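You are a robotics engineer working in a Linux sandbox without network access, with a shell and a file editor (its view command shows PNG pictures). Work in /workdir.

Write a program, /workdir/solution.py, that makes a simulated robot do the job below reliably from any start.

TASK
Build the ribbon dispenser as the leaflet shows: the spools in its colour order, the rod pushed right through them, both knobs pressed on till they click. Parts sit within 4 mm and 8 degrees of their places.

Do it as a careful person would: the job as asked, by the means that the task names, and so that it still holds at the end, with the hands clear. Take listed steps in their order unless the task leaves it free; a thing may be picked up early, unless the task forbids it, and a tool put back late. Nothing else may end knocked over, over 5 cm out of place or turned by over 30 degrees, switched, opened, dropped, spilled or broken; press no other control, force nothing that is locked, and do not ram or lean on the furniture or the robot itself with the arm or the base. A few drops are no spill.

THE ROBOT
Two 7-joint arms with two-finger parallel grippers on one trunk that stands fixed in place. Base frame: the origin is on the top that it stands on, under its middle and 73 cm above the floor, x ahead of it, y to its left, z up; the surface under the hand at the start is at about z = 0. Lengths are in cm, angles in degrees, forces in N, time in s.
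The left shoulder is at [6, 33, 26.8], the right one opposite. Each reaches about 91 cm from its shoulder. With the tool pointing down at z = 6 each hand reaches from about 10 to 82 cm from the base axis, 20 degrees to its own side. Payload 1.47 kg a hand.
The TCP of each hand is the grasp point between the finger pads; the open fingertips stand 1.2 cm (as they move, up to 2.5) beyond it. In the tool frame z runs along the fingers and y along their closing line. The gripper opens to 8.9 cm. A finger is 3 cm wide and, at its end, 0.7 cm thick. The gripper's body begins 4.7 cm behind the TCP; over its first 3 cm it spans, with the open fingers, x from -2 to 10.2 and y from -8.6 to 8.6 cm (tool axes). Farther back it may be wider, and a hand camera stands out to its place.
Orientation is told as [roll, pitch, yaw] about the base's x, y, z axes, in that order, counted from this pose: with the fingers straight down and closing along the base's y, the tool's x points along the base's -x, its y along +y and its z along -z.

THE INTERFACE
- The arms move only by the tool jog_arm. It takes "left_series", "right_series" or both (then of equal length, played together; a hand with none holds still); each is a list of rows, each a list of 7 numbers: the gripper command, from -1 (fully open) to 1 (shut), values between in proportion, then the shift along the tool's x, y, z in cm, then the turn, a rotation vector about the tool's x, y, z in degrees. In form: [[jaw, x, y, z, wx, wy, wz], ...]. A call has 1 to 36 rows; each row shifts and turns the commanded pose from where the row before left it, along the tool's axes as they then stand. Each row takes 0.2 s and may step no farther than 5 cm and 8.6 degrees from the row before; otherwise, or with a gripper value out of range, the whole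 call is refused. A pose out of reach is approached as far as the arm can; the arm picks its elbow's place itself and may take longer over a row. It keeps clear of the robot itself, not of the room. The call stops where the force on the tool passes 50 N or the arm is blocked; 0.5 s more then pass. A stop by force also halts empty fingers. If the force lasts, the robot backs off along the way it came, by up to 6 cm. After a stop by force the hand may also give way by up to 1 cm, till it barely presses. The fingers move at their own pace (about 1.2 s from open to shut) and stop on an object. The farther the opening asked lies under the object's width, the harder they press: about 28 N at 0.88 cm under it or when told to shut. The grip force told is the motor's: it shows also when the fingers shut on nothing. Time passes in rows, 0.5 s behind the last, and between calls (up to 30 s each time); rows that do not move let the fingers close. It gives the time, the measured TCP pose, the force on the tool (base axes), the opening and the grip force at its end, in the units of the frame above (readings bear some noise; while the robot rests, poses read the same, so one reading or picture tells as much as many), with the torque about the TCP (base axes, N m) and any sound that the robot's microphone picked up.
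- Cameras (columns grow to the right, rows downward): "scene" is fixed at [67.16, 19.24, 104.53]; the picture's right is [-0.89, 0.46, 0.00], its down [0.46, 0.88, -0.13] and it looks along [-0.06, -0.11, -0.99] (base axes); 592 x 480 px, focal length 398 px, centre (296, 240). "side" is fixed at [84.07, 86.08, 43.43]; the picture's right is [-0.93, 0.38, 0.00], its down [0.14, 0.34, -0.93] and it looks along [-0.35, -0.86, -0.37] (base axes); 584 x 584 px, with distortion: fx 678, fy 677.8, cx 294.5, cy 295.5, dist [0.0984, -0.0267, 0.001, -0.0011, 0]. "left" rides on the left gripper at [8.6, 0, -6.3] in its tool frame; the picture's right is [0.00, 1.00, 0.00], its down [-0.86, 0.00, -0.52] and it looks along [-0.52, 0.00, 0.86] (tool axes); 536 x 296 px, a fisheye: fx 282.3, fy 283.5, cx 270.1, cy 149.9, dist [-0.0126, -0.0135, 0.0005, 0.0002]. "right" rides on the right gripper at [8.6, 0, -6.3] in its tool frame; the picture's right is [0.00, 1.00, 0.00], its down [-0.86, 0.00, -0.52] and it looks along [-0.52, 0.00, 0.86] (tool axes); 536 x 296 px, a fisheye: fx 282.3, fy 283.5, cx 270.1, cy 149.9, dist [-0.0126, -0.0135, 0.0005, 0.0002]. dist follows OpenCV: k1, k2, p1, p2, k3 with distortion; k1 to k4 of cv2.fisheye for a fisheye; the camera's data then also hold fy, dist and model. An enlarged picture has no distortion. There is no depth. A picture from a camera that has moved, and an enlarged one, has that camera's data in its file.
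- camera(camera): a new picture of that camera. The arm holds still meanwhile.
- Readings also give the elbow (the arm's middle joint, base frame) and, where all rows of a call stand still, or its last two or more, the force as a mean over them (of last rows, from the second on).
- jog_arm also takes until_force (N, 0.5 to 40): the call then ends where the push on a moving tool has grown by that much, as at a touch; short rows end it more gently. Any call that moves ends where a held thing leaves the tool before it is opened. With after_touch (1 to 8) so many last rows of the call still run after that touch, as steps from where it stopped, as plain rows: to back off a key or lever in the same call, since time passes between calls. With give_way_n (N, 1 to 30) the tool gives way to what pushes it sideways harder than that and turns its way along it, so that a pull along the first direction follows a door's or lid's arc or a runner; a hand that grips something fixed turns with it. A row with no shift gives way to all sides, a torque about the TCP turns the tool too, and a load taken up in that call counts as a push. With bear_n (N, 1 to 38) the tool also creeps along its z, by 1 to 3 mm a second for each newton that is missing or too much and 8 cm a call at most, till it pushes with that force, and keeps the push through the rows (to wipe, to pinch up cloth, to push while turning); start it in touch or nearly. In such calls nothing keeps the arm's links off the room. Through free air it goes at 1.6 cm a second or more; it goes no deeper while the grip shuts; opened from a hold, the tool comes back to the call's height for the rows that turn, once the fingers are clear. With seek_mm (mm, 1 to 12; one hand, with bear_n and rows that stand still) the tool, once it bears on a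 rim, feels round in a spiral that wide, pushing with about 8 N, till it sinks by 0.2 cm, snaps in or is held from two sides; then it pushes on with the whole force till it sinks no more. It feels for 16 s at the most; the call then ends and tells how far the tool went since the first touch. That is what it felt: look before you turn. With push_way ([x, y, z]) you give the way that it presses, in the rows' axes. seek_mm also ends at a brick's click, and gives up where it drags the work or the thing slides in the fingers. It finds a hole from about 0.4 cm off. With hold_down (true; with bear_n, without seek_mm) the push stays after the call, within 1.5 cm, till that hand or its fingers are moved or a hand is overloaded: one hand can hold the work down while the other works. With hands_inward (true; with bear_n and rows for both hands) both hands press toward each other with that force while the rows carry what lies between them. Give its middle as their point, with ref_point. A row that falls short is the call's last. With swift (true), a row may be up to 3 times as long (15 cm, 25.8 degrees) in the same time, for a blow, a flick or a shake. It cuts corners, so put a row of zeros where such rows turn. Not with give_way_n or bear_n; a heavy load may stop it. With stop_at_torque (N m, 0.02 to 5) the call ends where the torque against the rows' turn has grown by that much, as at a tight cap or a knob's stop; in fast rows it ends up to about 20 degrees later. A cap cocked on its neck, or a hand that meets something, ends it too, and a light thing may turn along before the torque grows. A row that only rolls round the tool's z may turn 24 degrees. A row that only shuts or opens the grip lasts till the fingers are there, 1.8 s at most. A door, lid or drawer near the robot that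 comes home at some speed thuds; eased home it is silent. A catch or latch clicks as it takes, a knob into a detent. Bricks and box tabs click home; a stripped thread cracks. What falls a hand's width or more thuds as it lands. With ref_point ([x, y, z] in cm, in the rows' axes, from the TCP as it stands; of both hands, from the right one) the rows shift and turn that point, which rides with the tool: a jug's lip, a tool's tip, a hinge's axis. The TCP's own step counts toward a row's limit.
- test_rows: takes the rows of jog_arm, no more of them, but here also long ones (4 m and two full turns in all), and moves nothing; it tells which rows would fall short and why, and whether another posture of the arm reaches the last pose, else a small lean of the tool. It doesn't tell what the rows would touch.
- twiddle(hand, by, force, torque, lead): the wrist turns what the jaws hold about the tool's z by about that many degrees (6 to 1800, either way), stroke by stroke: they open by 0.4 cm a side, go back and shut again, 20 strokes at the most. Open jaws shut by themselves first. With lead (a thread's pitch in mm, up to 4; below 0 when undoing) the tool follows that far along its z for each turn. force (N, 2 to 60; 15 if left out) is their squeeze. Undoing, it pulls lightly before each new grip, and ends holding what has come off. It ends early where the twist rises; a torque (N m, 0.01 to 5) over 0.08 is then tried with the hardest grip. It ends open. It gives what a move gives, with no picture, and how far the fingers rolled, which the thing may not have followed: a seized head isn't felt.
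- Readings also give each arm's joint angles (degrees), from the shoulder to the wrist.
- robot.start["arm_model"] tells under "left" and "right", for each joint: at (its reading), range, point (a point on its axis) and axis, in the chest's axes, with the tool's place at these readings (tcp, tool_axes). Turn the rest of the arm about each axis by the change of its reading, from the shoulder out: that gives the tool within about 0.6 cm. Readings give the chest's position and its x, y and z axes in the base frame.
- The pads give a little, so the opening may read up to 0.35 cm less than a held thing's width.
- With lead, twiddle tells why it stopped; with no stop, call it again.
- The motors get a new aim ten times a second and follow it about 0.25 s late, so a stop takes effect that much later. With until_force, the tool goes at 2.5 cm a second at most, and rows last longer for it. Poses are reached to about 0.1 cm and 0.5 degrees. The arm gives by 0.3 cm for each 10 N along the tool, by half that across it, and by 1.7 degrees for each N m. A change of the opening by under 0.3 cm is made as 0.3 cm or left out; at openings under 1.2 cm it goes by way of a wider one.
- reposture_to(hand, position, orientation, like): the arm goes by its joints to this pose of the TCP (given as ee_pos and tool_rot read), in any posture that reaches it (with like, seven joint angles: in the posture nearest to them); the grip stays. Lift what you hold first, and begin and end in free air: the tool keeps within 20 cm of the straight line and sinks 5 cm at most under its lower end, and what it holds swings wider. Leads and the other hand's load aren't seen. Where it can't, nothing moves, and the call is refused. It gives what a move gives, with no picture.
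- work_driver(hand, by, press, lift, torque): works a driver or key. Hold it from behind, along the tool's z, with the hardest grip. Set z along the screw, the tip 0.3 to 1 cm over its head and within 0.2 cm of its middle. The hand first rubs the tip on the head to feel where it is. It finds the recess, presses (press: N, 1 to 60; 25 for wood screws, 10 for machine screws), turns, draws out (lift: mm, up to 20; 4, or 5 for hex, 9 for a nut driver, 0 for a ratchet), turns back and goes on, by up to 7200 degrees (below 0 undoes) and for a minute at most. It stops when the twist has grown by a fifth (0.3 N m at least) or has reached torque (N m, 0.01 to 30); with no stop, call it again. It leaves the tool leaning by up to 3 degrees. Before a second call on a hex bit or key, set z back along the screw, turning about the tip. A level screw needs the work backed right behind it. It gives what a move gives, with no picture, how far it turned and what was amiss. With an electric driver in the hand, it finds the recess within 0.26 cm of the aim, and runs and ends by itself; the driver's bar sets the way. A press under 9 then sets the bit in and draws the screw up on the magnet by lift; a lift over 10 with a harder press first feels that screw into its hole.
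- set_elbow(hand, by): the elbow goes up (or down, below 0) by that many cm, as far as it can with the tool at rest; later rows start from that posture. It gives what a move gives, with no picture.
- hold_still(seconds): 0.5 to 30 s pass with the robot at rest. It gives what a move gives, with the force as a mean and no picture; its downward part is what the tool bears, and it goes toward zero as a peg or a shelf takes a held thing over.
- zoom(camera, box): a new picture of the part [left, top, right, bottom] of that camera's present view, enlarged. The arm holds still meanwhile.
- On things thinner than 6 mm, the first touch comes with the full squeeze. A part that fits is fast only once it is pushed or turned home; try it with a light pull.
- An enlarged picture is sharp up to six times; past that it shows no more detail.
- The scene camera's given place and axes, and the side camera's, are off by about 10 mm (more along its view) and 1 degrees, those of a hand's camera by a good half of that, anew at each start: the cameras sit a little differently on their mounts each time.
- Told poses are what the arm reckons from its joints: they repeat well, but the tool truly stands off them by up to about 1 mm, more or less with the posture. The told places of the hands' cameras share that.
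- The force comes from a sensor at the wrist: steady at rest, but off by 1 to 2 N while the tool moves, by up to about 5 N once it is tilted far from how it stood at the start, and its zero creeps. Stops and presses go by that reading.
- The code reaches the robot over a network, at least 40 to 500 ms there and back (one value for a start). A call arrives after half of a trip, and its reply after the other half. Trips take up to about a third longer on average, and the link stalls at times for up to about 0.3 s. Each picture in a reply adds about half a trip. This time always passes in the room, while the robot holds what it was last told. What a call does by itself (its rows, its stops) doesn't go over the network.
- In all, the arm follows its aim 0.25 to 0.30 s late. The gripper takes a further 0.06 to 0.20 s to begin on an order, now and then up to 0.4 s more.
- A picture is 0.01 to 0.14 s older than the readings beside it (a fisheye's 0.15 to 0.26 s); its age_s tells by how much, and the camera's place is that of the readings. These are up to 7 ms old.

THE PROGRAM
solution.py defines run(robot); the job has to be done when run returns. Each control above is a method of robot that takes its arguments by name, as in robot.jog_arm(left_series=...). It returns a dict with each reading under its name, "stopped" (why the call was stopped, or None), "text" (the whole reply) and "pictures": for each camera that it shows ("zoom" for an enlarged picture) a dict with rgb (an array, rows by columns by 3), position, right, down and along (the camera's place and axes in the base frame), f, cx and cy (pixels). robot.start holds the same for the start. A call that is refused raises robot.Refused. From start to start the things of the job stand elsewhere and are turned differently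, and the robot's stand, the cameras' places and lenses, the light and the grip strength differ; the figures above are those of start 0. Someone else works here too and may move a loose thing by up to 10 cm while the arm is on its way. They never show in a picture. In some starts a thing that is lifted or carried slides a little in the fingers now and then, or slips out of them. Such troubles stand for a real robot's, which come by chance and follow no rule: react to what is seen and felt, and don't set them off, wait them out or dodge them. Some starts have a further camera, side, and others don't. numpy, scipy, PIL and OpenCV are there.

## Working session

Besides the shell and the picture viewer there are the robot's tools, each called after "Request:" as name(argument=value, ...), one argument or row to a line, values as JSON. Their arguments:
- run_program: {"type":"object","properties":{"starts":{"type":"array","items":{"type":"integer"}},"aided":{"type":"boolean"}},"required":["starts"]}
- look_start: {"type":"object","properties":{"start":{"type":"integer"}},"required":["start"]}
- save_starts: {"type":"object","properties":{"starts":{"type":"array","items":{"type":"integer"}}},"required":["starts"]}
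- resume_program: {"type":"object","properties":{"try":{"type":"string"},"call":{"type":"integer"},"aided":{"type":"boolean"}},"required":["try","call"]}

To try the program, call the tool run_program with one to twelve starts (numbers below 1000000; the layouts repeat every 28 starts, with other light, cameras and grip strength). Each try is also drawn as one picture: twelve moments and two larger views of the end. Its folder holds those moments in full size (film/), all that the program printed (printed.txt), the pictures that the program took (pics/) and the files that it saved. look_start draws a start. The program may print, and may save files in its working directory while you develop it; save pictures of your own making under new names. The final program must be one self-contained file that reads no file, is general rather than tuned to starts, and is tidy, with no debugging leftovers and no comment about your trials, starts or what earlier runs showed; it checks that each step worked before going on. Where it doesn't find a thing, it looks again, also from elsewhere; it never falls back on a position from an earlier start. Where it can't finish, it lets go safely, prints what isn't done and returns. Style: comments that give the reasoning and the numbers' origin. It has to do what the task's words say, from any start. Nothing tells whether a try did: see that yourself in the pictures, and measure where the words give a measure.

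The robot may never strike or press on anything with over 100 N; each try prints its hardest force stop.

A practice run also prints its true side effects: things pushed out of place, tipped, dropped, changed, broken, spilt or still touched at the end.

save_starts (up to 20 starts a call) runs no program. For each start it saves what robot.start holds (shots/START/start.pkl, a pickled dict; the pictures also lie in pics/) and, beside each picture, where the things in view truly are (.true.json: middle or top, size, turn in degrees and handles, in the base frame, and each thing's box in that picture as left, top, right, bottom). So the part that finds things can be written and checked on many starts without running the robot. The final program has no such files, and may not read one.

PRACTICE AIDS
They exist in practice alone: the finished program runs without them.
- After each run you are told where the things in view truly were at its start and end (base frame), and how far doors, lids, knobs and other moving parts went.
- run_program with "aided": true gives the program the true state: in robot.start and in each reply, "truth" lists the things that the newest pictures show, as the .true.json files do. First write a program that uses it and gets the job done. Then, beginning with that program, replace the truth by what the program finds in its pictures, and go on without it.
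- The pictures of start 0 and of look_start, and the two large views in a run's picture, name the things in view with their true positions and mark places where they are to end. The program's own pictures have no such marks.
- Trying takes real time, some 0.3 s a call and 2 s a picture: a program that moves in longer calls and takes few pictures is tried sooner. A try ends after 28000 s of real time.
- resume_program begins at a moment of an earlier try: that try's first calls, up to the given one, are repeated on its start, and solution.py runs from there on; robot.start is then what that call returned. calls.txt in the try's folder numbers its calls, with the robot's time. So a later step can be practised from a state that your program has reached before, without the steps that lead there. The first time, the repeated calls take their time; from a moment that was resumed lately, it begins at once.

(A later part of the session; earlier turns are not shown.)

```bash
cd /workdir && cat src/e_hand.py src/f_plan.py
```

```text
# --------------------------------------------------------------------------------------------------
# One arm with its gripper and its camera
# --------------------------------------------------------------------------------------------------

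FULL_OPENING = 8.9
TOOL_AT_ZERO = np.diag([-1.0, 1.0, -1.0])             # the tool's axes where its angles read zero
FINGERS_DOWN = pose(axes=np.diag([1.0, -1.0, -1.0]))  # the camera on the +x side, the fingers closing along y


class Mishap(Exception):
    """A step didn't go as planned; it may be tried again."""


class Lost(Exception):
    """The job can't be finished."""


def fingertip(opening):
    """How far the fingertips stand beyond the TCP: they swing on 5.5 cm links, from 1.2 cm (open) to 2.5."""
    return np.sqrt(5.5 ** 2 - (opening / 2 - 0.9) ** 2) - 3.0


@functools.cache
def gripper_shape(opening):
    shape, half, tip = Shape(), opening / 2, fingertip(opening)
    for side in (-1, 1):
        shape.solid((-1.5, side * half, tip - 4.0), (1.5, side * (half + 0.7), tip))            # finger
        shape.solid((-0.9, side * half, tip - 4.0), (0.9, side * (half + 1.25), tip - 0.9))     # its backing
        shape.solid((-1.5, side * half, tip - 6.0), (1.5, side * (half + 3.0), tip - 3.6))      # knuckle
        shape.solid((-1.5, side * 2.0, -9.5), (1.5, side * (6.4 + half / 2), tip - 5.9))        # links
    shape.solid((-2.0, -5.2, -7.7), (2.0, 5.2, -4.7))                                           # palm
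    shape.solid((-3.8, -5.2, -16.0), (3.8, 5.2, -7.7))                                          # body
    shape.solid((-6.0, -2.0, -12.5), (-3.8, 2.0, -8.0))                                         # box on its back
    shape.solid((7.0, -1.4, -9.0), (10.6, 1.4, -5.2))                                           # camera
    return shape


@functools.cache
def finger_screen(opening):
    """The fingers as they hide things from the hand's camera, a little larger than they are."""
    shape, half, tip = Shape(), opening / 2, fingertip(opening)
    for side in (-1, 1):
        shape.solid((-1.7, side * half, -5), (1.7, side * (half + 1.0), tip + 0.2))
        shape.solid((-1.3, side * half, -5), (1.3, side * (half + 1.5), tip - 0.7))
    return shape


class Hand:
    def __init__(self, robot, side):
        self.robot, self.side = robot, side
        self.opening, self.grey, self.clicks = FULL_OPENING, (0, 0), 0
        self.load = None  # what it holds, posed in the tool's axes
        self.base = None  # the base's pose as this arm reckons it: the two differ by a mm or so
        self.read(robot.start)
        self.aim = self.tool
        self.lens = robot.camera(camera=side)["pictures"][side]
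        self.mount = self.told_mount = inverse(self.tool) @ told_camera(self.lens)

        self.model = model = {name: np.array(robot.start["arm_model"][side][name])
                              for name in ("at", "point", "axis", "tcp", "tool_axes")}
        self.chest = pose(robot.start["chest position"], np.transpose(robot.start["chest axes"]))
        shoulder, elbow, wrist = model["point"][[1, 3, 5]]
        self.shoulder = apply(self.chest, shoulder)
        self.upper_arm, self.forearm = np.linalg.norm(elbow - shoulder), np.linalg.norm(wrist - elbow)
        self.elbow_offset = np.linalg.norm(np.cross(elbow - shoulder, model["axis"][2]))
        self.hand_length = abs((model["tcp"] - wrist) @ model["axis"][6])
        self.wrist_offset = np.linalg.norm(np.cross(model["tcp"] - wrist, model["axis"][6]))
        self.roll_sense = -np.sign((model["tcp"] - wrist) @ model["axis"][6])

    def read(self, reply):
        reading = {name[len(self.side) + 1:]: value for name, value in reply.items() if name.startswith(self.side)}
        axes = Rotation.from_euler("xyz", reading["tool_rot"], degrees=True).as_matrix() @ TOOL_AT_ZERO
        self.tool = pose(reading["ee_pos"], axes)
        self.width, self.force = reading["width"], np.array(reading["contact_force"])
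        self.joints, self.elbow = np.array(reading["joint angles"]), np.array(reading["elbow"])
        self.clicks += bool(re.search(r"heard:.*(snap|click)", reply["text"]))

    @property
    def holding(self):
        """Told to go 1 cm under a part's width, empty fingers get there."""
        return self.width > self.opening + 0.4

    # ---- The arm's geometry

    def bearing(self, tool):
        return heading(tool[:3, 3] - self.shoulder)

    def lean_and_roll(self, tool):
        """The tool's lean off the vertical as a rotation vector, and its roll from the middle of the wrist's range."""
        lean = unit(np.cross(-Z, tool[:3, 2])) * angle_between(-Z, tool[:3, 2])
        return lean, (heading((turn(-lean) @ tool)[:3, 0]) - self.bearing(tool) + 180) % 360 - 180

    def posture(self, tool, swivel=0):
        """The arm's spine from the shoulder to the gripper, with the elbow swung that far out of its highest place.

        None where the elbow would be folded up or stretched straight.
        """
        down = tool[:3, 2]
        top = tool[:3, 3] - self.hand_length * down
        along = top - self.shoulder
        for _ in range(3):  # the wrist stands off the tool's axis on the side that the forearm comes from
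            wrist = top - self.wrist_offset * unit(along - (along @ down) * down)
            span, line = np.linalg.norm(wrist - self.shoulder), unit(wrist - self.shoulder)
            part = (span ** 2 + self.upper_arm ** 2 - self.forearm ** 2) / (2 * span)
            bend = (np.cos(np.radians(swivel)) * unit(Z - line[2] * line)
                    + np.sin(np.radians(swivel)) * unit(line[0] * Y - line[1] * X))
            elbow = self.shoulder + part * line + np.sqrt(max(self.upper_arm ** 2 - part ** 2, 0)) * bend
            along = wrist - elbow
        if not 17 < span < self.upper_arm + self.forearm - 1.0:
            return None
        upper = unit(elbow - self.shoulder)
        crank = elbow + self.elbow_offset * unit((line @ upper) * upper - line)  # the upper arm's axis ends here
        return np.array([self.shoulder, crank, elbow, wrist, top, tool[:3, 3] - 16 * down])

    def reaches(self, tool):
        """Whether it gets there with the wrist neither straight nor flipped, and 20 degrees off its last stop."""
        spine = self.posture(tool)
        if spine is None:
            return False
        elbow, wrist, top = spine[2:5]
        return (angle_between(wrist - elbow, tool[:3, 2]) > 32 and angle_between(top - wrist, tool[:3, 0]) < 155
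                and unit(top - wrist) @ (unit(wrist - self.shoulder) + Z) > -0.3)

    def reckon(self, joints):
        """The elbow's place and the tool's pose at these joint angles."""
        frames = [self.chest]
        for point, axis, angle in zip(self.model["point"], self.model["axis"], joints - self.model["at"]):
            frames.append(frames[-1] @ pose(point) @ turn(unit(axis), angle) @ pose(-point))
        return apply(frames[3], self.model["point"][3]), frames[-1] @ pose(self.model["tcp"], self.model["tool_axes"].T)

    def between(self, start, end, step):
        """Poses from start to end, rolling the way round that stays within the wrist's range."""
        (lean0, roll0), (lean1, roll1) = self.lean_and_roll(start), self.lean_and_roll(end)
        near_stop = np.sign(self.roll_sense * self.joints[6])  # at half a turn, only the joint tells which side
        roll0, roll1 = (roll + 360 * near_stop if roll * near_stop < -165 and abs(self.joints[6]) > 120 else roll
                        for roll in (roll0, roll1))
        first = np.r_[start[:3, 3], lean0, roll0 + self.bearing(start)]
        change = np.r_[end[:3, 3], lean1, roll1 + self.bearing(end)] - first
        turning = np.linalg.norm(change[3:6]) + abs(change[6])
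        count = int(np.ceil(max(np.linalg.norm(change[:3]) / step, turning / min(8, 6 * step), 1)))
        states = first + np.arange(1, count + 1)[:, None] / count * change
        return [pose(state[:3]) @ turn(state[3:6]) @ turn(Z, state[6]) @ FINGERS_DOWN for state in states]

    # ---- Moving

    def jog(self, steps, **options):
        jaw = float(np.clip(1 - 2 * self.opening / FULL_OPENING, -1, 1))
        rows = [[jaw, *map(float, step)] for step in steps]
        for first in range(0, len(rows), 36):
            reply = self.robot.jog_arm(**{self.side + "_series": rows[first:first + 36]}, **options)
            self.read(reply)
            if reply["stopped"]:
                break
        # Rows count from the commanded pose, round which the tool scatters by 0.4 mm. So that pose is reckoned
        # from the rows and only drawn towards the reading, unless a stop has set it anew.
        self.aim = functools.reduce(np.matmul, map(nudge, steps), self.aim)
        distance, angle = apart(self.aim, self.tool)
        share = 1 if reply["stopped"] or distance > 0.25 or angle > 1 else 0.35
        self.aim = self.aim @ nudge(share * difference(self.aim, self.tool))
        return reply

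    def path(self, targets, step):
        poses = [self.aim]
        for target in targets:
            poses += self.between(poses[-1], target, step)
        return poses

    def steps_to(self, targets, step):
        poses = self.path(targets, step)
        return [difference(a, b) for a, b in zip(poses, poses[1:])]

    def move(self, *targets, step=3.0):
        """Through free air, step cm to a row."""
        reply = self.jog(self.steps_to(targets, step))
        if not reply["stopped"] and apart(self.tool, targets[-1])[0] > 0.25:  # it began bent by a push
            reply = self.jog(self.steps_to(targets[-1:], step))
        distance, angle = apart(self.tool, targets[-1])
        if reply["stopped"] or distance > 1 or angle > 3:
            raise Mishap(f"the {self.side} arm fell short: {reply['stopped'] or 'out of reach'}")

    def settle(self, target, lever):
        """Goes by the readings till points as far as lever from the TCP are within 0.8 mm sideways.

        The joints stick in small steps and then jump, so each new try takes a run-up.
        """
        self.move(target, step=1.0)
        for _ in range(4):
            if np.hypot(np.linalg.norm((self.tool - target)[:2, 3]), lever * np.radians(apart(self.tool, target)[1])) < 0.08:
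                break
            self.move(shift(0.06, 0.06, 0.6) @ target @ turn(Z, 1.5), target, step=0.3)

    def feel(self, *targets, force, step=0.3):
        """Towards the targets; True if the push grew by force on the way. Short steps keep the overshoot small."""
        stopped = self.jog(self.steps_to(targets, step), until_force=force)["stopped"]
        if stopped and "force" not in stopped:
            raise Mishap(f"the {self.side} arm fell short: {stopped}")
        return bool(stopped)

    def press(self, force, floor):
        """From a light touch: pushes down up to the force, the TCP's height floor or a click, and eases off.

        The arm gives mostly in its shoulder, by 0.4 mm a newton. Aimed straight down it would therefore also
        shove outward and drag the loose mat; so it aims round the shoulder and yields to what pushes sideways.
        """
        rest, clicks, aim = self.force, self.clicks, self.tool[:3, 3]
        out = self.tool[:3, 3] - self.shoulder
        way = np.r_[out[:2] * out[2] / (out[:2] @ out[:2]), -1]
        for _ in range(14):
            push = self.force - rest
            if push[2] > force - 1 or self.tool[2, 3] < floor or self.clicks > clicks:
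                break
            step = way * np.clip(0.04 * (force - push[2]), 0.08, 0.12 + force / 250) + np.r_[0.015 * push[:2], 0]
            aim = aim + step
            if self.jog([np.r_[step @ self.tool[:3, :3], 0, 0, 0]])["stopped"]:
                return
            log('   press', self.tool[:3, 3], self.force)
        self.jog([np.r_[(self.tool[:3, 3] - aim) @ self.tool[:3, :3] / 2, 0, 0, 0]] * 2)
        log('   eased', self.tool[:3, 3], self.force)
        self.aim = self.tool

    def reposture(self, joints):
        angles = Rotation.from_matrix(self.tool[:3, :3] @ TOOL_AT_ZERO).as_euler("xyz", degrees=True)
        self.read(self.robot.reposture_to(hand=self.side, position=self.tool[:3, 3].tolist(),
                                          orientation=angles.tolist(), like=[float(angle) for angle in joints]))
        self.aim = self.tool
        log('  repostured', self.joints, np.array(joints))

    def swing_elbow(self, swivel):
        """With the tool at rest; in short stages, since the joints' straight way leads the tool astray."""
        def misses(joints):
            elbow, tool = self.reckon(joints)
            return np.r_[difference(self.tool, tool), 0.2 * (elbow - stage)]

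        for _ in range(5):
            spine = self.posture(self.tool, swivel)
            if spine is None or np.linalg.norm(spine[2] - self.elbow) < 2.5:
                break
            stage = self.elbow + unit(spine[2] - self.elbow) * min(6, np.linalg.norm(spine[2] - self.elbow))
            self.reposture(least_squares(misses, self.joints).x)

    def set_opening(self, opening):
        self.opening = opening
        self.jog(np.zeros((3, 6)))

    # ---- Looking

    def look(self, points=None):
        """The camera's whole view, or an enlarged one round the points."""
        self.read(self.robot.hold_still(seconds=0.5))  # a picture is up to 0.26 s older than its readings
        if points is None:
            picture = self.robot.camera(camera=self.side)["pictures"][self.side]
        else:
            local = apply(inverse(self.tool @ self.mount), points)
            local[:, 2] = np.maximum(local[:, 2], 0.1)
            box = square_round(lens_pixels(self.lens, local), self.lens)
            picture = self.robot.zoom(camera=self.side, box=box)["pictures"]["zoom"]
        # The camera's axes are told more finely than the tool's angles.
        self.tool = pose(self.tool[:3, 3], (told_camera(picture) @ inverse(self.told_mount))[:3, :3])
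        fingers = Thing(finger_screen(round(self.width, 1)), self.tool)
        return View(picture, self.tool @ self.mount, self.tool, [fingers], self.grey)


def square_round(pixels, picture):
    """A square box within the picture round those pixels that it holds, for six times enlargement at most."""
    size = np.array(picture["rgb"].shape[1::-1])
    pixels = np.clip(pixels, 0, size)
    half = np.clip(np.ptp(pixels, axis=0).max() / 2 + 4, size.max() / 12, size.min() / 2)
    middle = np.clip((pixels.min(0) + pixels.max(0)) / 2, half, size - half)
    return [int(value) for value in (*(middle - half), *(middle + half))]
# --------------------------------------------------------------------------------------------------
# The kinds of part: how each may lie, and how it can be held
# --------------------------------------------------------------------------------------------------

@dataclasses.dataclass(eq=False)
class Grasp:
    tool: np.ndarray  # in the part's axes
    width: float
    cost: float


@dataclasses.dataclass(eq=False)
class Kind:
    shape: Shape
    flips: list        # half turns that leave the part as it was
    spin_axis: object  # the axis about which it is round, if any
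    rests: list        # how it may lie on a flat top
    leanings: list     # how it may lie against something
    grasps: list
    hover: float       # how far over its place it hangs for the last look: just clear of what it goes in or on
    caught: float      # from this height down, its place holds it from all sides


def across(point, width, lean, beside, below, cost=0.0):
    """From above, closing along the part's x and leaning towards +y; with the camera to the -y and the +y side.

    The corners of the 3 cm pads reach by beside to the -y side of the point, and by below under it.
    """
    tip = np.add(point, (0, 1.5 * np.cos(np.radians(lean)) - beside, 1.5 * np.sin(np.radians(lean)) - below))
    tool = pose(tip) @ turn(X, -lean) @ shift(z=fingertip(width))
    return [Grasp(tool @ turn(Z, side) @ FINGERS_DOWN, width, cost) for side in (-90, 90)]


def grasps(point, width, *ways):
    return [grasp for way in ways for grasp in across(point, width, *way)]


def half_turns(*axes):
    return [np.eye(4)] + [turn(axis, 180) for axis in axes]


def all_round(height, tilts, step, sweep=360, spins=(0,)):
    return [turn(Z, yaw) @ shift(z=height) @ turn(X, tilt) @ turn(Y, spin)
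            for tilt in tilts for spin in spins for yaw in np.arange(0, sweep, step)]


# Spools stand 0.56 cm apart, too near for a finger, so they go in by their rims. The pads end short of the
# neighbour, 1.46 cm aside, and of the base, 1.5 cm below. Leaning grasps reach farther. Those that end within the
# part's own thickness take it off a flat top, to stand it up after a fall.
SPOOLS = Kind(
    SPOOL, half_turns(Z), Y, all_round(0.9, [90], 360) + all_round(2.5, [0], 10, 180), all_round(2.2, range(15, 90, 15), 15),
    grasps((0, 0, 0), 5.0, (0, 1.1, 0.85), (15, 1.15, 1.2), (30, 1.2, 1.25), (42, 1.2, 1.25, 1), (42, 2.0, 1.0),
           (55, 2.0, 1.0), (32, 0.7, 1.25, 2), (42, 0.7, 1.25, 4)), hover=1.6, caught=0.6)
# Plates stand as near to the spools, so they too are held by their edges.
PLATES = Kind(
    PLATE, half_turns(Z), None, all_round(0.3, [90], 10) + all_round(3.5, [0], 10, 180),
    all_round(1.5, (45, 70), 15, spins=range(0, 360, 30)),
    grasps((0, 0, 0), 5.6, (0, 0.9, 1.1), (20, 1.2, 1.25), (35, 1.6, 1.25), (32, 0.12, 1.3, 2), (42, 0.12, 1.3, 4)),
    hover=2.0, caught=0.9)
# The pads stay 0.4 cm behind the handle's face, so that it can go right up to the plate.
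RODS = Kind(
    ROD, half_turns(), Y, all_round(0.9, [1.1], 1.5), all_round(2, (-10, -5, 5, 10), 1.5),
    grasps((0, 1.9, 0), 1.8, (0, 1.5, 1.15), (0, 1.5, 0.65, 1)), hover=1.0, caught=0.4)
# The bar is held off its middle, so that the camera looks down on one of its holes.
BARS = Kind(
    BAR, half_turns(X, Y, Z), None, all_round(0.5, [0], 2, 180) + all_round(0.8, [0], 2, 180, [90]),
    all_round(1.5, (6, 12), 2, spins=(0, 90)), grasps((0, 3.5, 0), 1.6, (0, 1.5, 0.3))[1:], hover=2.4, caught=1.2)
KNOBS = Kind(
    KNOB, half_turns(), Z, [pose()] + all_round(0.9, [90], 15) + all_round(1.7, [180], 360), all_round(1, (40, 140), 30),
    grasps((0, 0, 0.7), 1.8, (0, 1.5, 0.45), (32, 0.7, 1.05, 2), (42, 0.7, 1.2, 4))[1:], hover=1.4, caught=0.52)


class Part(Thing):
    """Its frame is None while it is held or lost.

    In the base's axes are its seat, its home, where it first lay, and the side from which its seat is best seen.
    """

    def __init__(self, kind, name, seat, open_side, paint=None):
        super().__init__(kind.shape, None)
        self.kind, self.name, self.seat, self.open_side, self.home = kind, name, seat, open_side, None
        self.paint, self.done = paint or kind.shape.paint, False

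    def alike(self, frame):
        """The poses that leave the part looking the same as in this one."""
        frames, axis = [frame @ flip for flip in self.kind.flips], self.kind.spin_axis
        if axis is None:
            return frames
        if axis is Y:  # count the spins from the one that has z on top
            frames = [frame @ turn(Y, np.degrees(np.arctan2(frame[2, 0], frame[2, 2]))) for frame in frames]
        return [frame @ turn(axis, spin) for frame in frames for spin in range(0, 360, 5 if axis is Y else 15)]

    def nearest_alike(self, frame, other):
        """Of the poses alike to frame, the one that is turned least from the other."""
        frames, axis = [frame @ flip for flip in self.kind.flips], self.kind.spin_axis
        if axis is not None:
            frames = [pose(frame[:3, 3]) @ swing(other[:3, :3] @ axis, frame[:3, :3] @ axis) @ pose(axes=other[:3, :3])
                      for frame in frames]
        return min(frames, key=lambda frame: apart(frame, other)[1])

    def off(self, frame, goal):
        """How far any of its painted points lies beside its place at the goal, and how far over it."""
        offsets = apply(frame, self.shape.painted) - apply(self.nearest_alike(goal, frame), self.shape.painted)
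        return np.linalg.norm(offsets[:, :2], axis=1).max(), offsets[:, 2].max()


def parts_in_order(colours):
    """The leaflet's steps: the spools one after the other, the end plates, the rod, the guide bar, the knobs."""
    ends = ((-1, "first"), (1, "second"))
    return [*[Part(SPOOLS, f"{colour} spool", shift(0, (place - 4.5) * POCKET_PITCH, AXLE_Z), Y, colour)
              for place, colour in enumerate(colours)],
            *[Part(PLATES, f"{name} end plate", shift(0, end * SLOT_Y, AXLE_Z), end * Y) for end, name in ends],
            Part(RODS, "rod", shift(0, SLOT_Y + 0.3, AXLE_Z), -Y),
            Part(BARS, "guide bar", shift(PIN_X, 0, COLLAR + 0.5), X),
            *[Part(KNOBS, f"{name} knob", shift(PIN_X, end * PIN_Y, COLLAR + 1), X) for end, name in ends]]
```

```bash
cd /workdir && cat src/g_bench.py src/h_find.py
```

```text
# --------------------------------------------------------------------------------------------------
# The bench: what stands where, and how the hands get about among it
# --------------------------------------------------------------------------------------------------

PARK_HEIGHT = 38     # the fingertips then clear the leaflet's top edge, 26 cm up, by a hand's width
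PARK_JOINTS = (-30, -30, 0, 120, 0, 90, -30)  # with the elbow straight up
LINK_RADIUS = 5.3    # of the arm's links and joints
SWIVELS = (0, -15, 15, -30, 30, -45, 45)


class Bench:
    def __init__(self, robot):
        self.robot = robot
        self.hands = [Hand(robot, side) for side in ("left", "right")]
        self.away = set()  # the parked hands
        self.base, self.ground, self.leaflet, self.holders, self.parts = Thing(BASE, None), [], [], [], []

    def things(self, *but):
        return [thing for thing in [self.base, *self.leaflet, *self.holders, *self.parts]
                if thing.frame is not None and thing not in but]

    def move_base(self, change):
        """The base has turned out to lie elsewhere; so then does the mat, with all that is on it."""
        for thing in self.ground + self.things(*self.leaflet):
            thing.frame = change @ thing.frame
        for hand in self.hands:
            hand.base = change @ hand.base

    def nearest_hand(self, point):
        return min(self.hands, key=lambda hand: np.linalg.norm(point - hand.shoulder))

    def yaws(self, *turns):
        """Headings that are counted from the base's."""
        return heading(self.base.frame[:3, 0]) + np.array(turns)

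    # ---- Room to move

    def room(self, tool, opening, *but):
        """How near the gripper comes to anything."""
        skin = apply(tool, gripper_shape(round(opening, 1)).skin)
        return min((thing.distance(skin) for thing in self.ground + self.things(*but)), default=2)

    def elbow_room(self, hand, tool, swivel):
        """How near the arm comes to the leaflet, the one tall thing on the bench."""
        spine = hand.posture(tool, swivel)
        if spine is None:
            return -LINK_RADIUS
        spine = np.linspace(spine[:-1], spine[1:], 20).reshape(-1, 3)
        return min((thing.distance(spine, upto=8) for thing in self.leaflet), default=8) - LINK_RADIUS

    def arm_fits(self, hand, tool):
        return any(self.elbow_room(hand, tool, swivel) > 0.6 for swivel in SWIVELS)

    def passes(self, hand, tool):
        if hand.load:  # with room for it to slide down in the fingers
            skin = apply(tool @ hand.load.frame, hand.load.shape.skin) - Z
            if min(thing.distance(skin) for thing in self.ground + self.things()) < 0.7:
                return False
        return self.room(tool, max(hand.width, hand.opening)) > 1.0 and self.arm_fits(hand, tool)

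    def route(self, hand, target):
        """Up, across and down again, no higher than it takes to clear everything; None if no height does."""
        start = hand.tool
        for height in np.arange(min(max(start[2, 3], target[2, 3]), 20), PARK_HEIGHT + 5):
            ends = [shift(z=max(height - tool[2, 3], 0)) @ tool for tool in (start, target)]
            if all(self.passes(hand, tool) for tool in hand.between(*ends, 1.5)):
                return ends
        return None

    def follow(self, hand, targets):
        """Moves through the targets. Where the upper arm may graze the leaflet, the elbow is steered step by step."""
        step = 2.0 if hand.load else 3.5
        poses = hand.path(targets, 3.5)
        rooms = np.array([[self.elbow_room(hand, tool, swivel) for swivel in SWIVELS] for tool in poses])
        tight, done = (rooms.min(1) < 1) & (rooms.max(1) > -LINK_RADIUS), 0
        for index in np.flatnonzero(tight[1:]):
            if index > done:
                hand.move(*poses[done + 1:index + 1], step=step)
            hand.swing_elbow(SWIVELS[rooms[index + 1:][tight[index + 1:]].min(0).argmax()])
            done = index
        hand.move(*poses[done + 1:] if done else targets, step=step)

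    def travel(self, hand, target, alone=True, descend=True):
        """Brings the hand to the target or over it; the other hand makes way first."""
        for other in self.hands:
            if alone and other is not hand:
                self.park(other)
        ends = self.route(hand, target)
        if ends is None:
            raise Mishap(f"no free way for the {hand.side} hand")
        self.away.discard(hand)
        self.follow(hand, ends + [target] * descend)

    def park(self, hand):
        """Out to its own side, clear of the other arm and of the scene camera's view of the work."""
        if hand not in self.away:
            spot = hand.shoulder[:2] + (28, 16 * np.sign(hand.shoulder[1]))
            target = shift(*spot, PARK_HEIGHT) @ FINGERS_DOWN
            ends = self.route(hand, target) if self.leaflet else None
            self.follow(hand, ends or [shift(z=PARK_HEIGHT - hand.tool[2, 3]) @ hand.tool, target])
            if np.abs(hand.joints - PARK_JOINTS).max() > 35:  # the elbow wanders, till a joint would meet its stop
                hand.reposture(PARK_JOINTS)
            self.away.add(hand)

    def go_and_see(self, hand, point, yaws, pitches, distance, alone=True):
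        """Takes the first of these stands that has room, with the point in the middle of the picture. False if none."""
        for pitch, yaw in itertools.product(pitches, yaws):
            tool = turn(Z, yaw) @ turn(Y, pitch) @ FINGERS_DOWN
            tool = pose(point - apply(tool @ hand.mount, distance * Z), tool[:3, :3])
            hand.opening = FULL_OPENING
            if hand.reaches(tool) and self.arm_fits(hand, tool) and self.room(tool, FULL_OPENING) > 1.5:
                if self.route(hand, tool):
                    self.travel(hand, tool, alone)
                    return True
        return False

    # ---- The hands' cameras

    def calibrate(self, hand):
        """Finds how the camera sits on its mount, and the base's exact pose, from views of the base all round."""
        fits, base = [], self.base.frame
        for y, roll, pitch, distance in ((6, 0, -10, 27), (8, 0, 0, 19), (8, -80, 0, 19), (-6, -40, -20, 19),
                                         (-6, 70, 0, 19), (8, 60, 20, 19), (10, 110, 0, 21), (10, -30, -20, 21)):
            spot = apply(base, (1.5, y, 0))
            if len(fits) == 6 or not self.go_and_see(hand, spot, [heading(spot - hand.shoulder) + roll], [pitch], distance):
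                continue
            view = hand.look(apply(base, grid((-4, 7), (y - 7, y + 7), [0])) if fits else None)
            view.grey = hand.grey = mat_hue(view, base)
            # The scene camera is up to 4 cm off; two views of a hand's camera disagree by up to 2 cm.
            spins, reach, step = ([0], 2.2, 0.2) if fits else (spread(3, 1.5), 4.5, 0.3)
            offsets = grid(spread(reach, step), spread(reach, step), spread(reach / 1.5, 2.5 * step))
            fit = best_fit(BASE, [base @ turn(Z, spin) for spin in spins], offsets, [view], (1, 1, 1, 1, 1, 2),
                           self.leaflet, blur=0.2)
            log(' view', fit.quality, difference(pose(), fit.frame))
            if fit.quality > 0.45:
                fits.append(fit)
                base = pose(fit.point) @ turn(Z, heading(fit.frame[:3, 0]))
        if len(fits) < 4:
            raise Mishap(f"the {hand.side} camera doesn't see the base")
        height = self.touch(hand, apply(base, (4.0, 3.0, 0)))  # pictures tell it to 3 mm only

        def misses(values):
            hand.base, residuals = shift(*values[6:8], height) @ turn(Z, values[8]), [values[:6]]
            for view, local, pixels, normals, weights, _ in (fit.matches[0] for fit in fits):
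                view.camera = view.tool @ hand.told_mount @ nudge(values[:6])
                residuals.append(weights * ((view.project(apply(hand.base, local)) - pixels) * normals).sum(1))
            return np.concatenate(residuals)

        values = np.r_[np.zeros(6), base[:2, 3], heading(base[:3, 0])]
        for _ in range(3):  # with the views in agreement, edges that lie close together are told apart anew
            values = least_squares(misses, values, loss="soft_l1", f_scale=1.0).x
            misses(values)
            fits = [Fit(BASE, hand.base, [fit.matches[0][0]], (0.003, 0.003, 0.003, 0.01, 0.01, 0.01),
                        self.leaflet, reach=0.06) for fit in fits]
        hand.mount = hand.told_mount @ nudge(values[:6])
        for thing in [self.base, *self.ground]:
            thing.frame = hand.base
        log('calib', hand.side, values.round(3).tolist(), height, [round(float(f.quality), 2) for f in fits])

    def touch(self, hand, spot):
        """The height of the surface near the spot, as the fingertips feel it."""
        hand.opening = 1.8
        tool = pose(spot + fingertip(hand.opening) * Z) @ turn(Z, heading(spot - hand.shoulder)) @ FINGERS_DOWN
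        self.travel(hand, shift(z=2) @ tool)
        if not hand.feel(shift(z=-2) @ tool, force=4, step=0.15):
            raise Mishap(f"the {hand.side} hand doesn't feel the base")
        height = hand.tool[2, 3] - fingertip(hand.width)
        hand.move(shift(z=4) @ tool)
        return height
# --------------------------------------------------------------------------------------------------
# Finding the base, the leaflet and the parts
# --------------------------------------------------------------------------------------------------

CELL = 10  # of a search: within it a part looks much the same from the camera
OVER_THE_MAT = grid(range(-3, 20, CELL), range(-35, 36, CELL), [-BASE_HEIGHT])
ROUND_THE_MAT = grid(range(-21, 20, CELL), range(-45, 46, CELL), [-BASE_HEIGHT])
RIBBON_BAND = np.vstack([apply(turn(Y, spin), grid([2.31], spread(0.35, 0.35), [0])) for spin in range(0, 360, 10)])
SEEN = 0.4  # a fit of this quality is no chance: true ones have 0.55 to 0.85, false ones under 0.3


def read_order(view, board):
    """The colours in the leaflet's drawing from above, from the rod's tip to its handle; None if they aren't plain."""
    swatch = grid([0], spread(0.15, 0.15), spread(0.8, 0.4))
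    paper, *colours = (view.colour(apply(board, spots))
                       for spots in [LEAFLET_PAPER, *[swatch + spot for spot in LEAFLET_SPOOLS]])
    if any(colour is None for colour in [paper, *colours]):
        return None
    names = name_ribbons(colours - paper + (0.85, 0, 0), list(RIBBONS))  # paper is that much brighter than the mat
    return list(names.values()) if len(names) == len(colours) else None


class Finder(Bench):
    def __init__(self, robot):
        super().__init__(robot)
        self.scene_fix = None  # from the scene camera's told pose to its true one

    # ---- Views

    def overview(self):
        """The scene camera's view with the hands out of it, pieced together three times as large."""
        for hand in self.hands:
            self.park(hand)
        whole = self.robot.camera(camera="scene")["pictures"]["scene"]
        third = np.array(whole["rgb"].shape[1::-1]) / 3
        boxes = [np.r_[np.floor(third * tile), np.ceil(third * tile + third - 0.01)] for tile in np.ndindex(3, 3)]
        zooms = [self.robot.zoom(camera="scene", box=box.astype(int).tolist())["pictures"]["zoom"] for box in boxes]
        return View(mosaic(whole, zooms, 3), told_camera(whole))

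    def high_views(self):
        """The hands' views from a height that is safe while nothing is known yet."""
        for aside, hand in itertools.product((5, 25), self.hands):
            self.away.discard(hand)
            hand.move(shift(55, aside * np.sign(hand.shoulder[1]), PARK_HEIGHT) @ FINGERS_DOWN)
            view = hand.look()
            self.park(hand)
            yield view

    def sweep(self):
        """The hands' views of the mat, piece by piece."""
        for x, y in itertools.product((12, -4), (-27, 0, 27)):
            spot = apply(self.base.frame, (x, y, 0))
            hand = self.nearest_hand(spot)
            if self.go_and_see(hand, spot, self.yaws(0, 45, -45, 180), (-20, -30, 0), 34):
                yield hand.look()

    def surveys(self):
        """New views to search in. The scene camera's also tells whether the base or the leaflet has been moved."""
        if self.scene_fix is not None:
            view = self.overview()
            view.camera = self.scene_fix @ view.camera
            base = self.see_base(view, 0.01)
            if base.quality > SEEN and max(np.divide(apart(base.frame, self.base.frame), (0.25, 0.7))) > 1:
                self.move_base(base.frame @ inverse(self.base.frame))
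            self.see_leaflet(view, self.leaflet[0].frame)
            yield view
        yield from self.sweep()

    # ---- The base and the leaflet

    def see_base(self, view, doubt):
        """The base in the scene camera's view, whose height and tilt may be off by doubt cm and degrees."""
        fits = []
        for guess in filter(None, (self.base, find_base(view))):
            frames = [pose(step * unit(guess.point - view.eye)) @ guess.frame @ turn(Z, spin)
                      for step in spread(4 * doubt, 1) for spin in spread(1, 0.5)]
            fits.append(best_fit(BASE, frames, grid(spread(0.8, 0.1), spread(0.8, 0.1), [0]), [view],
                                 (1, 1, 2 * doubt, doubt, doubt, 1), self.things(self.base), blur=0.1))
        fit = max(fits, key=lambda fit: fit.quality)
        view.grey = mat_hue(view, fit.frame)
        return fit

    def set_leaflet(self, board, doubt=0):
        """While its place is in doubt, it stands in the way at all the corners of that range."""
        offsets = np.unique(grid((-doubt, doubt), (-doubt, doubt), [doubt / 2]), axis=0)
        self.leaflet = [Thing(shape, pose(offset) @ frame) for offset in offsets
                        for shape, frame in ((LEAFLET, board), (LEAFLET_FOOT, board @ LEAFLET_TO_FOOT))]

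    def see_leaflet(self, view, guess):
        fit = best_fit(LEAFLET, [guess], grid(*[spread(2, 0.4)] * 3), [view], (1, 1, 1, 0.5, 0.5, 2), blur=0.25,
                       pivot=pose(guess[:3, 3]))
        log('leaflet', fit.quality, fit.point)
        fit = fit if fit.quality > SEEN else find_leaflet(view)
        if fit:
            self.set_leaflet(fit.frame)
        return fit

    def colour_order(self, views, board):
        """As the leaflet shows it in these views, or else from near by."""
        def close_views():
            spot = apply(board, LEAFLET_SPOOLS[4])
            for hand in self.hands:
                if self.go_and_see(hand, spot, [heading(board[:3, 1]) + yaw for yaw in (-90, 90)], (15, 0), 32):
                    yield hand.look()

        for view in itertools.chain(views, close_views()):
            if (fit := self.see_leaflet(view, board)) and (colours := read_order(view, fit.frame)):
                return colours
        raise Mishap("the leaflet can't be read")

    # ---- The first survey

    def take_stock(self):
        view = self.overview()
        self.base.frame, board = (self.roughly(find, view) for find in (find_base, find_leaflet))
        self.ground = [Thing(shape, self.base.frame) for shape in (MAT, TABLE)]
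        self.set_leaflet(board, doubt=2.5)  # as far as the scene camera's told pose may lead astray
        self.calibrate(self.hands[0])

        seen, views = self.see_base(view, 1), []
        log('align', seen.quality, difference(self.base.frame, seen.frame))
        if seen.quality > SEEN:
            self.scene_fix = self.base.frame @ inverse(seen.frame)
            view.camera, board, views = self.scene_fix @ view.camera, self.scene_fix @ board, [view]
        self.parts = parts_in_order(self.colour_order(views, board))
        self.calibrate(self.hands[1])

        wanted = [RACK, RACK, PLATE_STAND, ROD_RESTS]
        for view in itertools.chain(views, self.sweep()):
            wanted = [holder for holder in wanted if not self.find_holder(view, holder)]
            self.find_loose_parts(view)
            if not wanted:
                break

    def roughly(self, find, view):
        for fit in filter(None, map(find, itertools.chain([view], self.high_views()))):
            return fit.frame
        raise Mishap("the base or the leaflet is nowhere to be seen")

    def find_holder(self, view, holder):
        """Notes the holder, and the parts that its slots are seen to hold; False if it isn't in view."""
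        fits = self.search(view, holder.filled, all_round(0, [0], 2.5, holder.sweep), OVER_THE_MAT, "beech")
        log('holder', [(round(float(f.quality), 2), f.point) for f in fits[:2]])
        if not fits:
            return False
        self.holders.append(Thing(holder.shape, fits[0].frame))
        slots = [Thing(holder.part, fits[0].frame @ pose(slot)) for slot in holder.slots]
        fits = [Fit(slot.shape, slot.frame, [view], (0.1, 0.1, 0.02, 0.3, 0.3, 1),
                    self.things() + [other for other in slots if other is not slot]) for slot in slots]
        log('  slots', [round(float(f.quality), 2) for f in fits])
        fits = [fit for fit in fits if fit.quality > SEEN]
        parts = [part for part in self.parts if part.shape is holder.part and part.frame is None]
        pairs = zip(parts, fits)
        if holder is RACK:
            paints = {part.paint: part for part in parts}
            mat = view.colour(apply(self.holders[-1].frame, grid((-4.5, 4.5), spread(9, 1), [0])))[0]
            colours = [view.colour(apply(fit.frame, RIBBON_BAND), fits + self.holders) - (mat, 0, 0) for fit in fits]
            pairs = [(paints[name], fits[index]) for index, name in name_ribbons(colours, list(paints)).items()]
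        for part, fit in pairs:
            part.frame, part.home = fit.frame, inverse(self.base.frame) @ fit.frame
        return True

    def find_loose_parts(self, view):
        for part in self.parts:
            if part.kind in (BARS, KNOBS) and part.frame is None:
                upright = [rest for rest in part.kind.rests if rest[2, 2] > 0.99]
                for fit in self.search(view, part.shape, upright, OVER_THE_MAT, part.paint)[:1]:
                    part.frame, part.home = fit.frame, inverse(self.base.frame) @ fit.frame
                    log('loose', part.name, fit.quality, fit.point)

    # ---- Searching

    def search(self, view, shape, lies, cells, paint):
        """Where the shape is seen to lie in one of these ways, apart from all that is known; the surest first."""
        view.discount(self.things())
        offsets = grid(spread(CELL / 2 + 0.1, 0.3), spread(CELL / 2 + 0.1, 0.3), [0]) @ self.base.frame[:3, :3].T
        likely, fits = [], []
        for cell in cells:
            cell = self.base.frame @ pose(cell)
            if view.shows(cell[:3, 3] + offsets).any():
                likely += scan(shape, [cell @ lie for lie in lies], offsets, [view], 0.18, paint=paint, peaks=2)[:20]
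        for _, frame in sorted(likely, key=lambda entry: -entry[0]):
            if len(fits) < 8 and sum(apart(frame, fit.frame)[0] < 1.5 for fit in fits) < 2 and self.vacant(shape, frame):
                fits.append(Fit(shape, frame, [view], (0.3, 0.3, 0.03, 0.3, 0.3, 4), self.things(), 0.3, pose(frame[:3, 3])))
        view.discount([])
        log('  search', [round(float(f.quality), 2) for f in fits])
        return sorted((fit for fit in fits if fit.quality > SEEN), key=lambda fit: -fit.quality)

    def vacant(self, shape, frame):
        """Whether it may lie there: no known part takes up a good share of its room."""
        skin = apply(frame, some_of(shape.skin, 60))
        return all(np.mean(part.distances(skin) < 0.1) < 0.35 for part in self.parts if part.frame is not None)

    def examine(self, part, guess, ray=None):
        """Looks from three sides whether the part is about there, or some way along the ray; notes how it lies."""
        bounds, skin = part.shape.bounds, some_of(part.shape.skin, 60)
        centre, views = apply(guess, bounds.centre), []
        hand = self.nearest_hand(centre)
        for roll in (-80, 0, 80):
            yaws = [heading(centre - hand.shoulder) + share * roll for share in (1, 0.5, 1.5)]
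            if self.go_and_see(hand, centre, yaws, (0, -20, -40), 19 + 1.2 * bounds.half.max()):
                views.append(hand.look(surroundings(apply(guess, skin), 2)))
        if len(views) < 2:
            return False
        frames = [pose(centre, (self.base.frame @ lie)[:3, :3]) @ pose(-bounds.centre)
                  for lie in part.kind.rests + part.kind.leanings]
        frames = [frame for frame in frames if Thing(part.shape, guess).distances(apply(frame, skin)).max() < 1.2]
        depths = spread(0.9, 0.3)[:, None] * Z if ray is None else spread(2.7, 0.3)[:, None] * unit(ray)
        offsets = (grid(spread(0.6, 0.2), spread(0.6, 0.2), [0]) + depths[:, None]).reshape(-1, 3)
        fit = best_fit(part.shape, [guess, *frames], offsets, views, (0.5, 0.5, 0.5, 10, 10, 10), self.things(), tries=5)
        log('examine', part.name, fit.quality, difference(self.base.frame, fit.frame))
        if fit.quality < SEEN or not self.vacant(part.shape, fit.frame):
            return False
        part.frame = fit.frame
        return True

    def locate(self, part):
        """Finds a part that may have been moved or have fallen."""
        kind, last, part.frame, tried = part.kind, part.frame, None, []
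        if last is not None and self.examine(part, last):
            return
        for count, view in enumerate(self.surveys()):
            for lies, paint in ((kind.rests, part.paint), (kind.leanings, part.paint), (kind.rests, None)):
                for fit in self.search(view, part.shape, lies, ROUND_THE_MAT, paint)[:3]:
                    if all(apart(fit.frame, other)[0] > 1.5 for other in tried):
                        tried.append(fit.frame)
                        if self.examine(part, fit.frame, fit.point - view.eye):
                            return
            # Between its neighbours, little of it shows from far.
            if count == 0 and any(self.examine(part, self.base.frame @ place)
                                  for place in (part.seat, part.home) if place is not None):
                return
        raise Lost(f"the {part.name} is nowhere to be seen")
```

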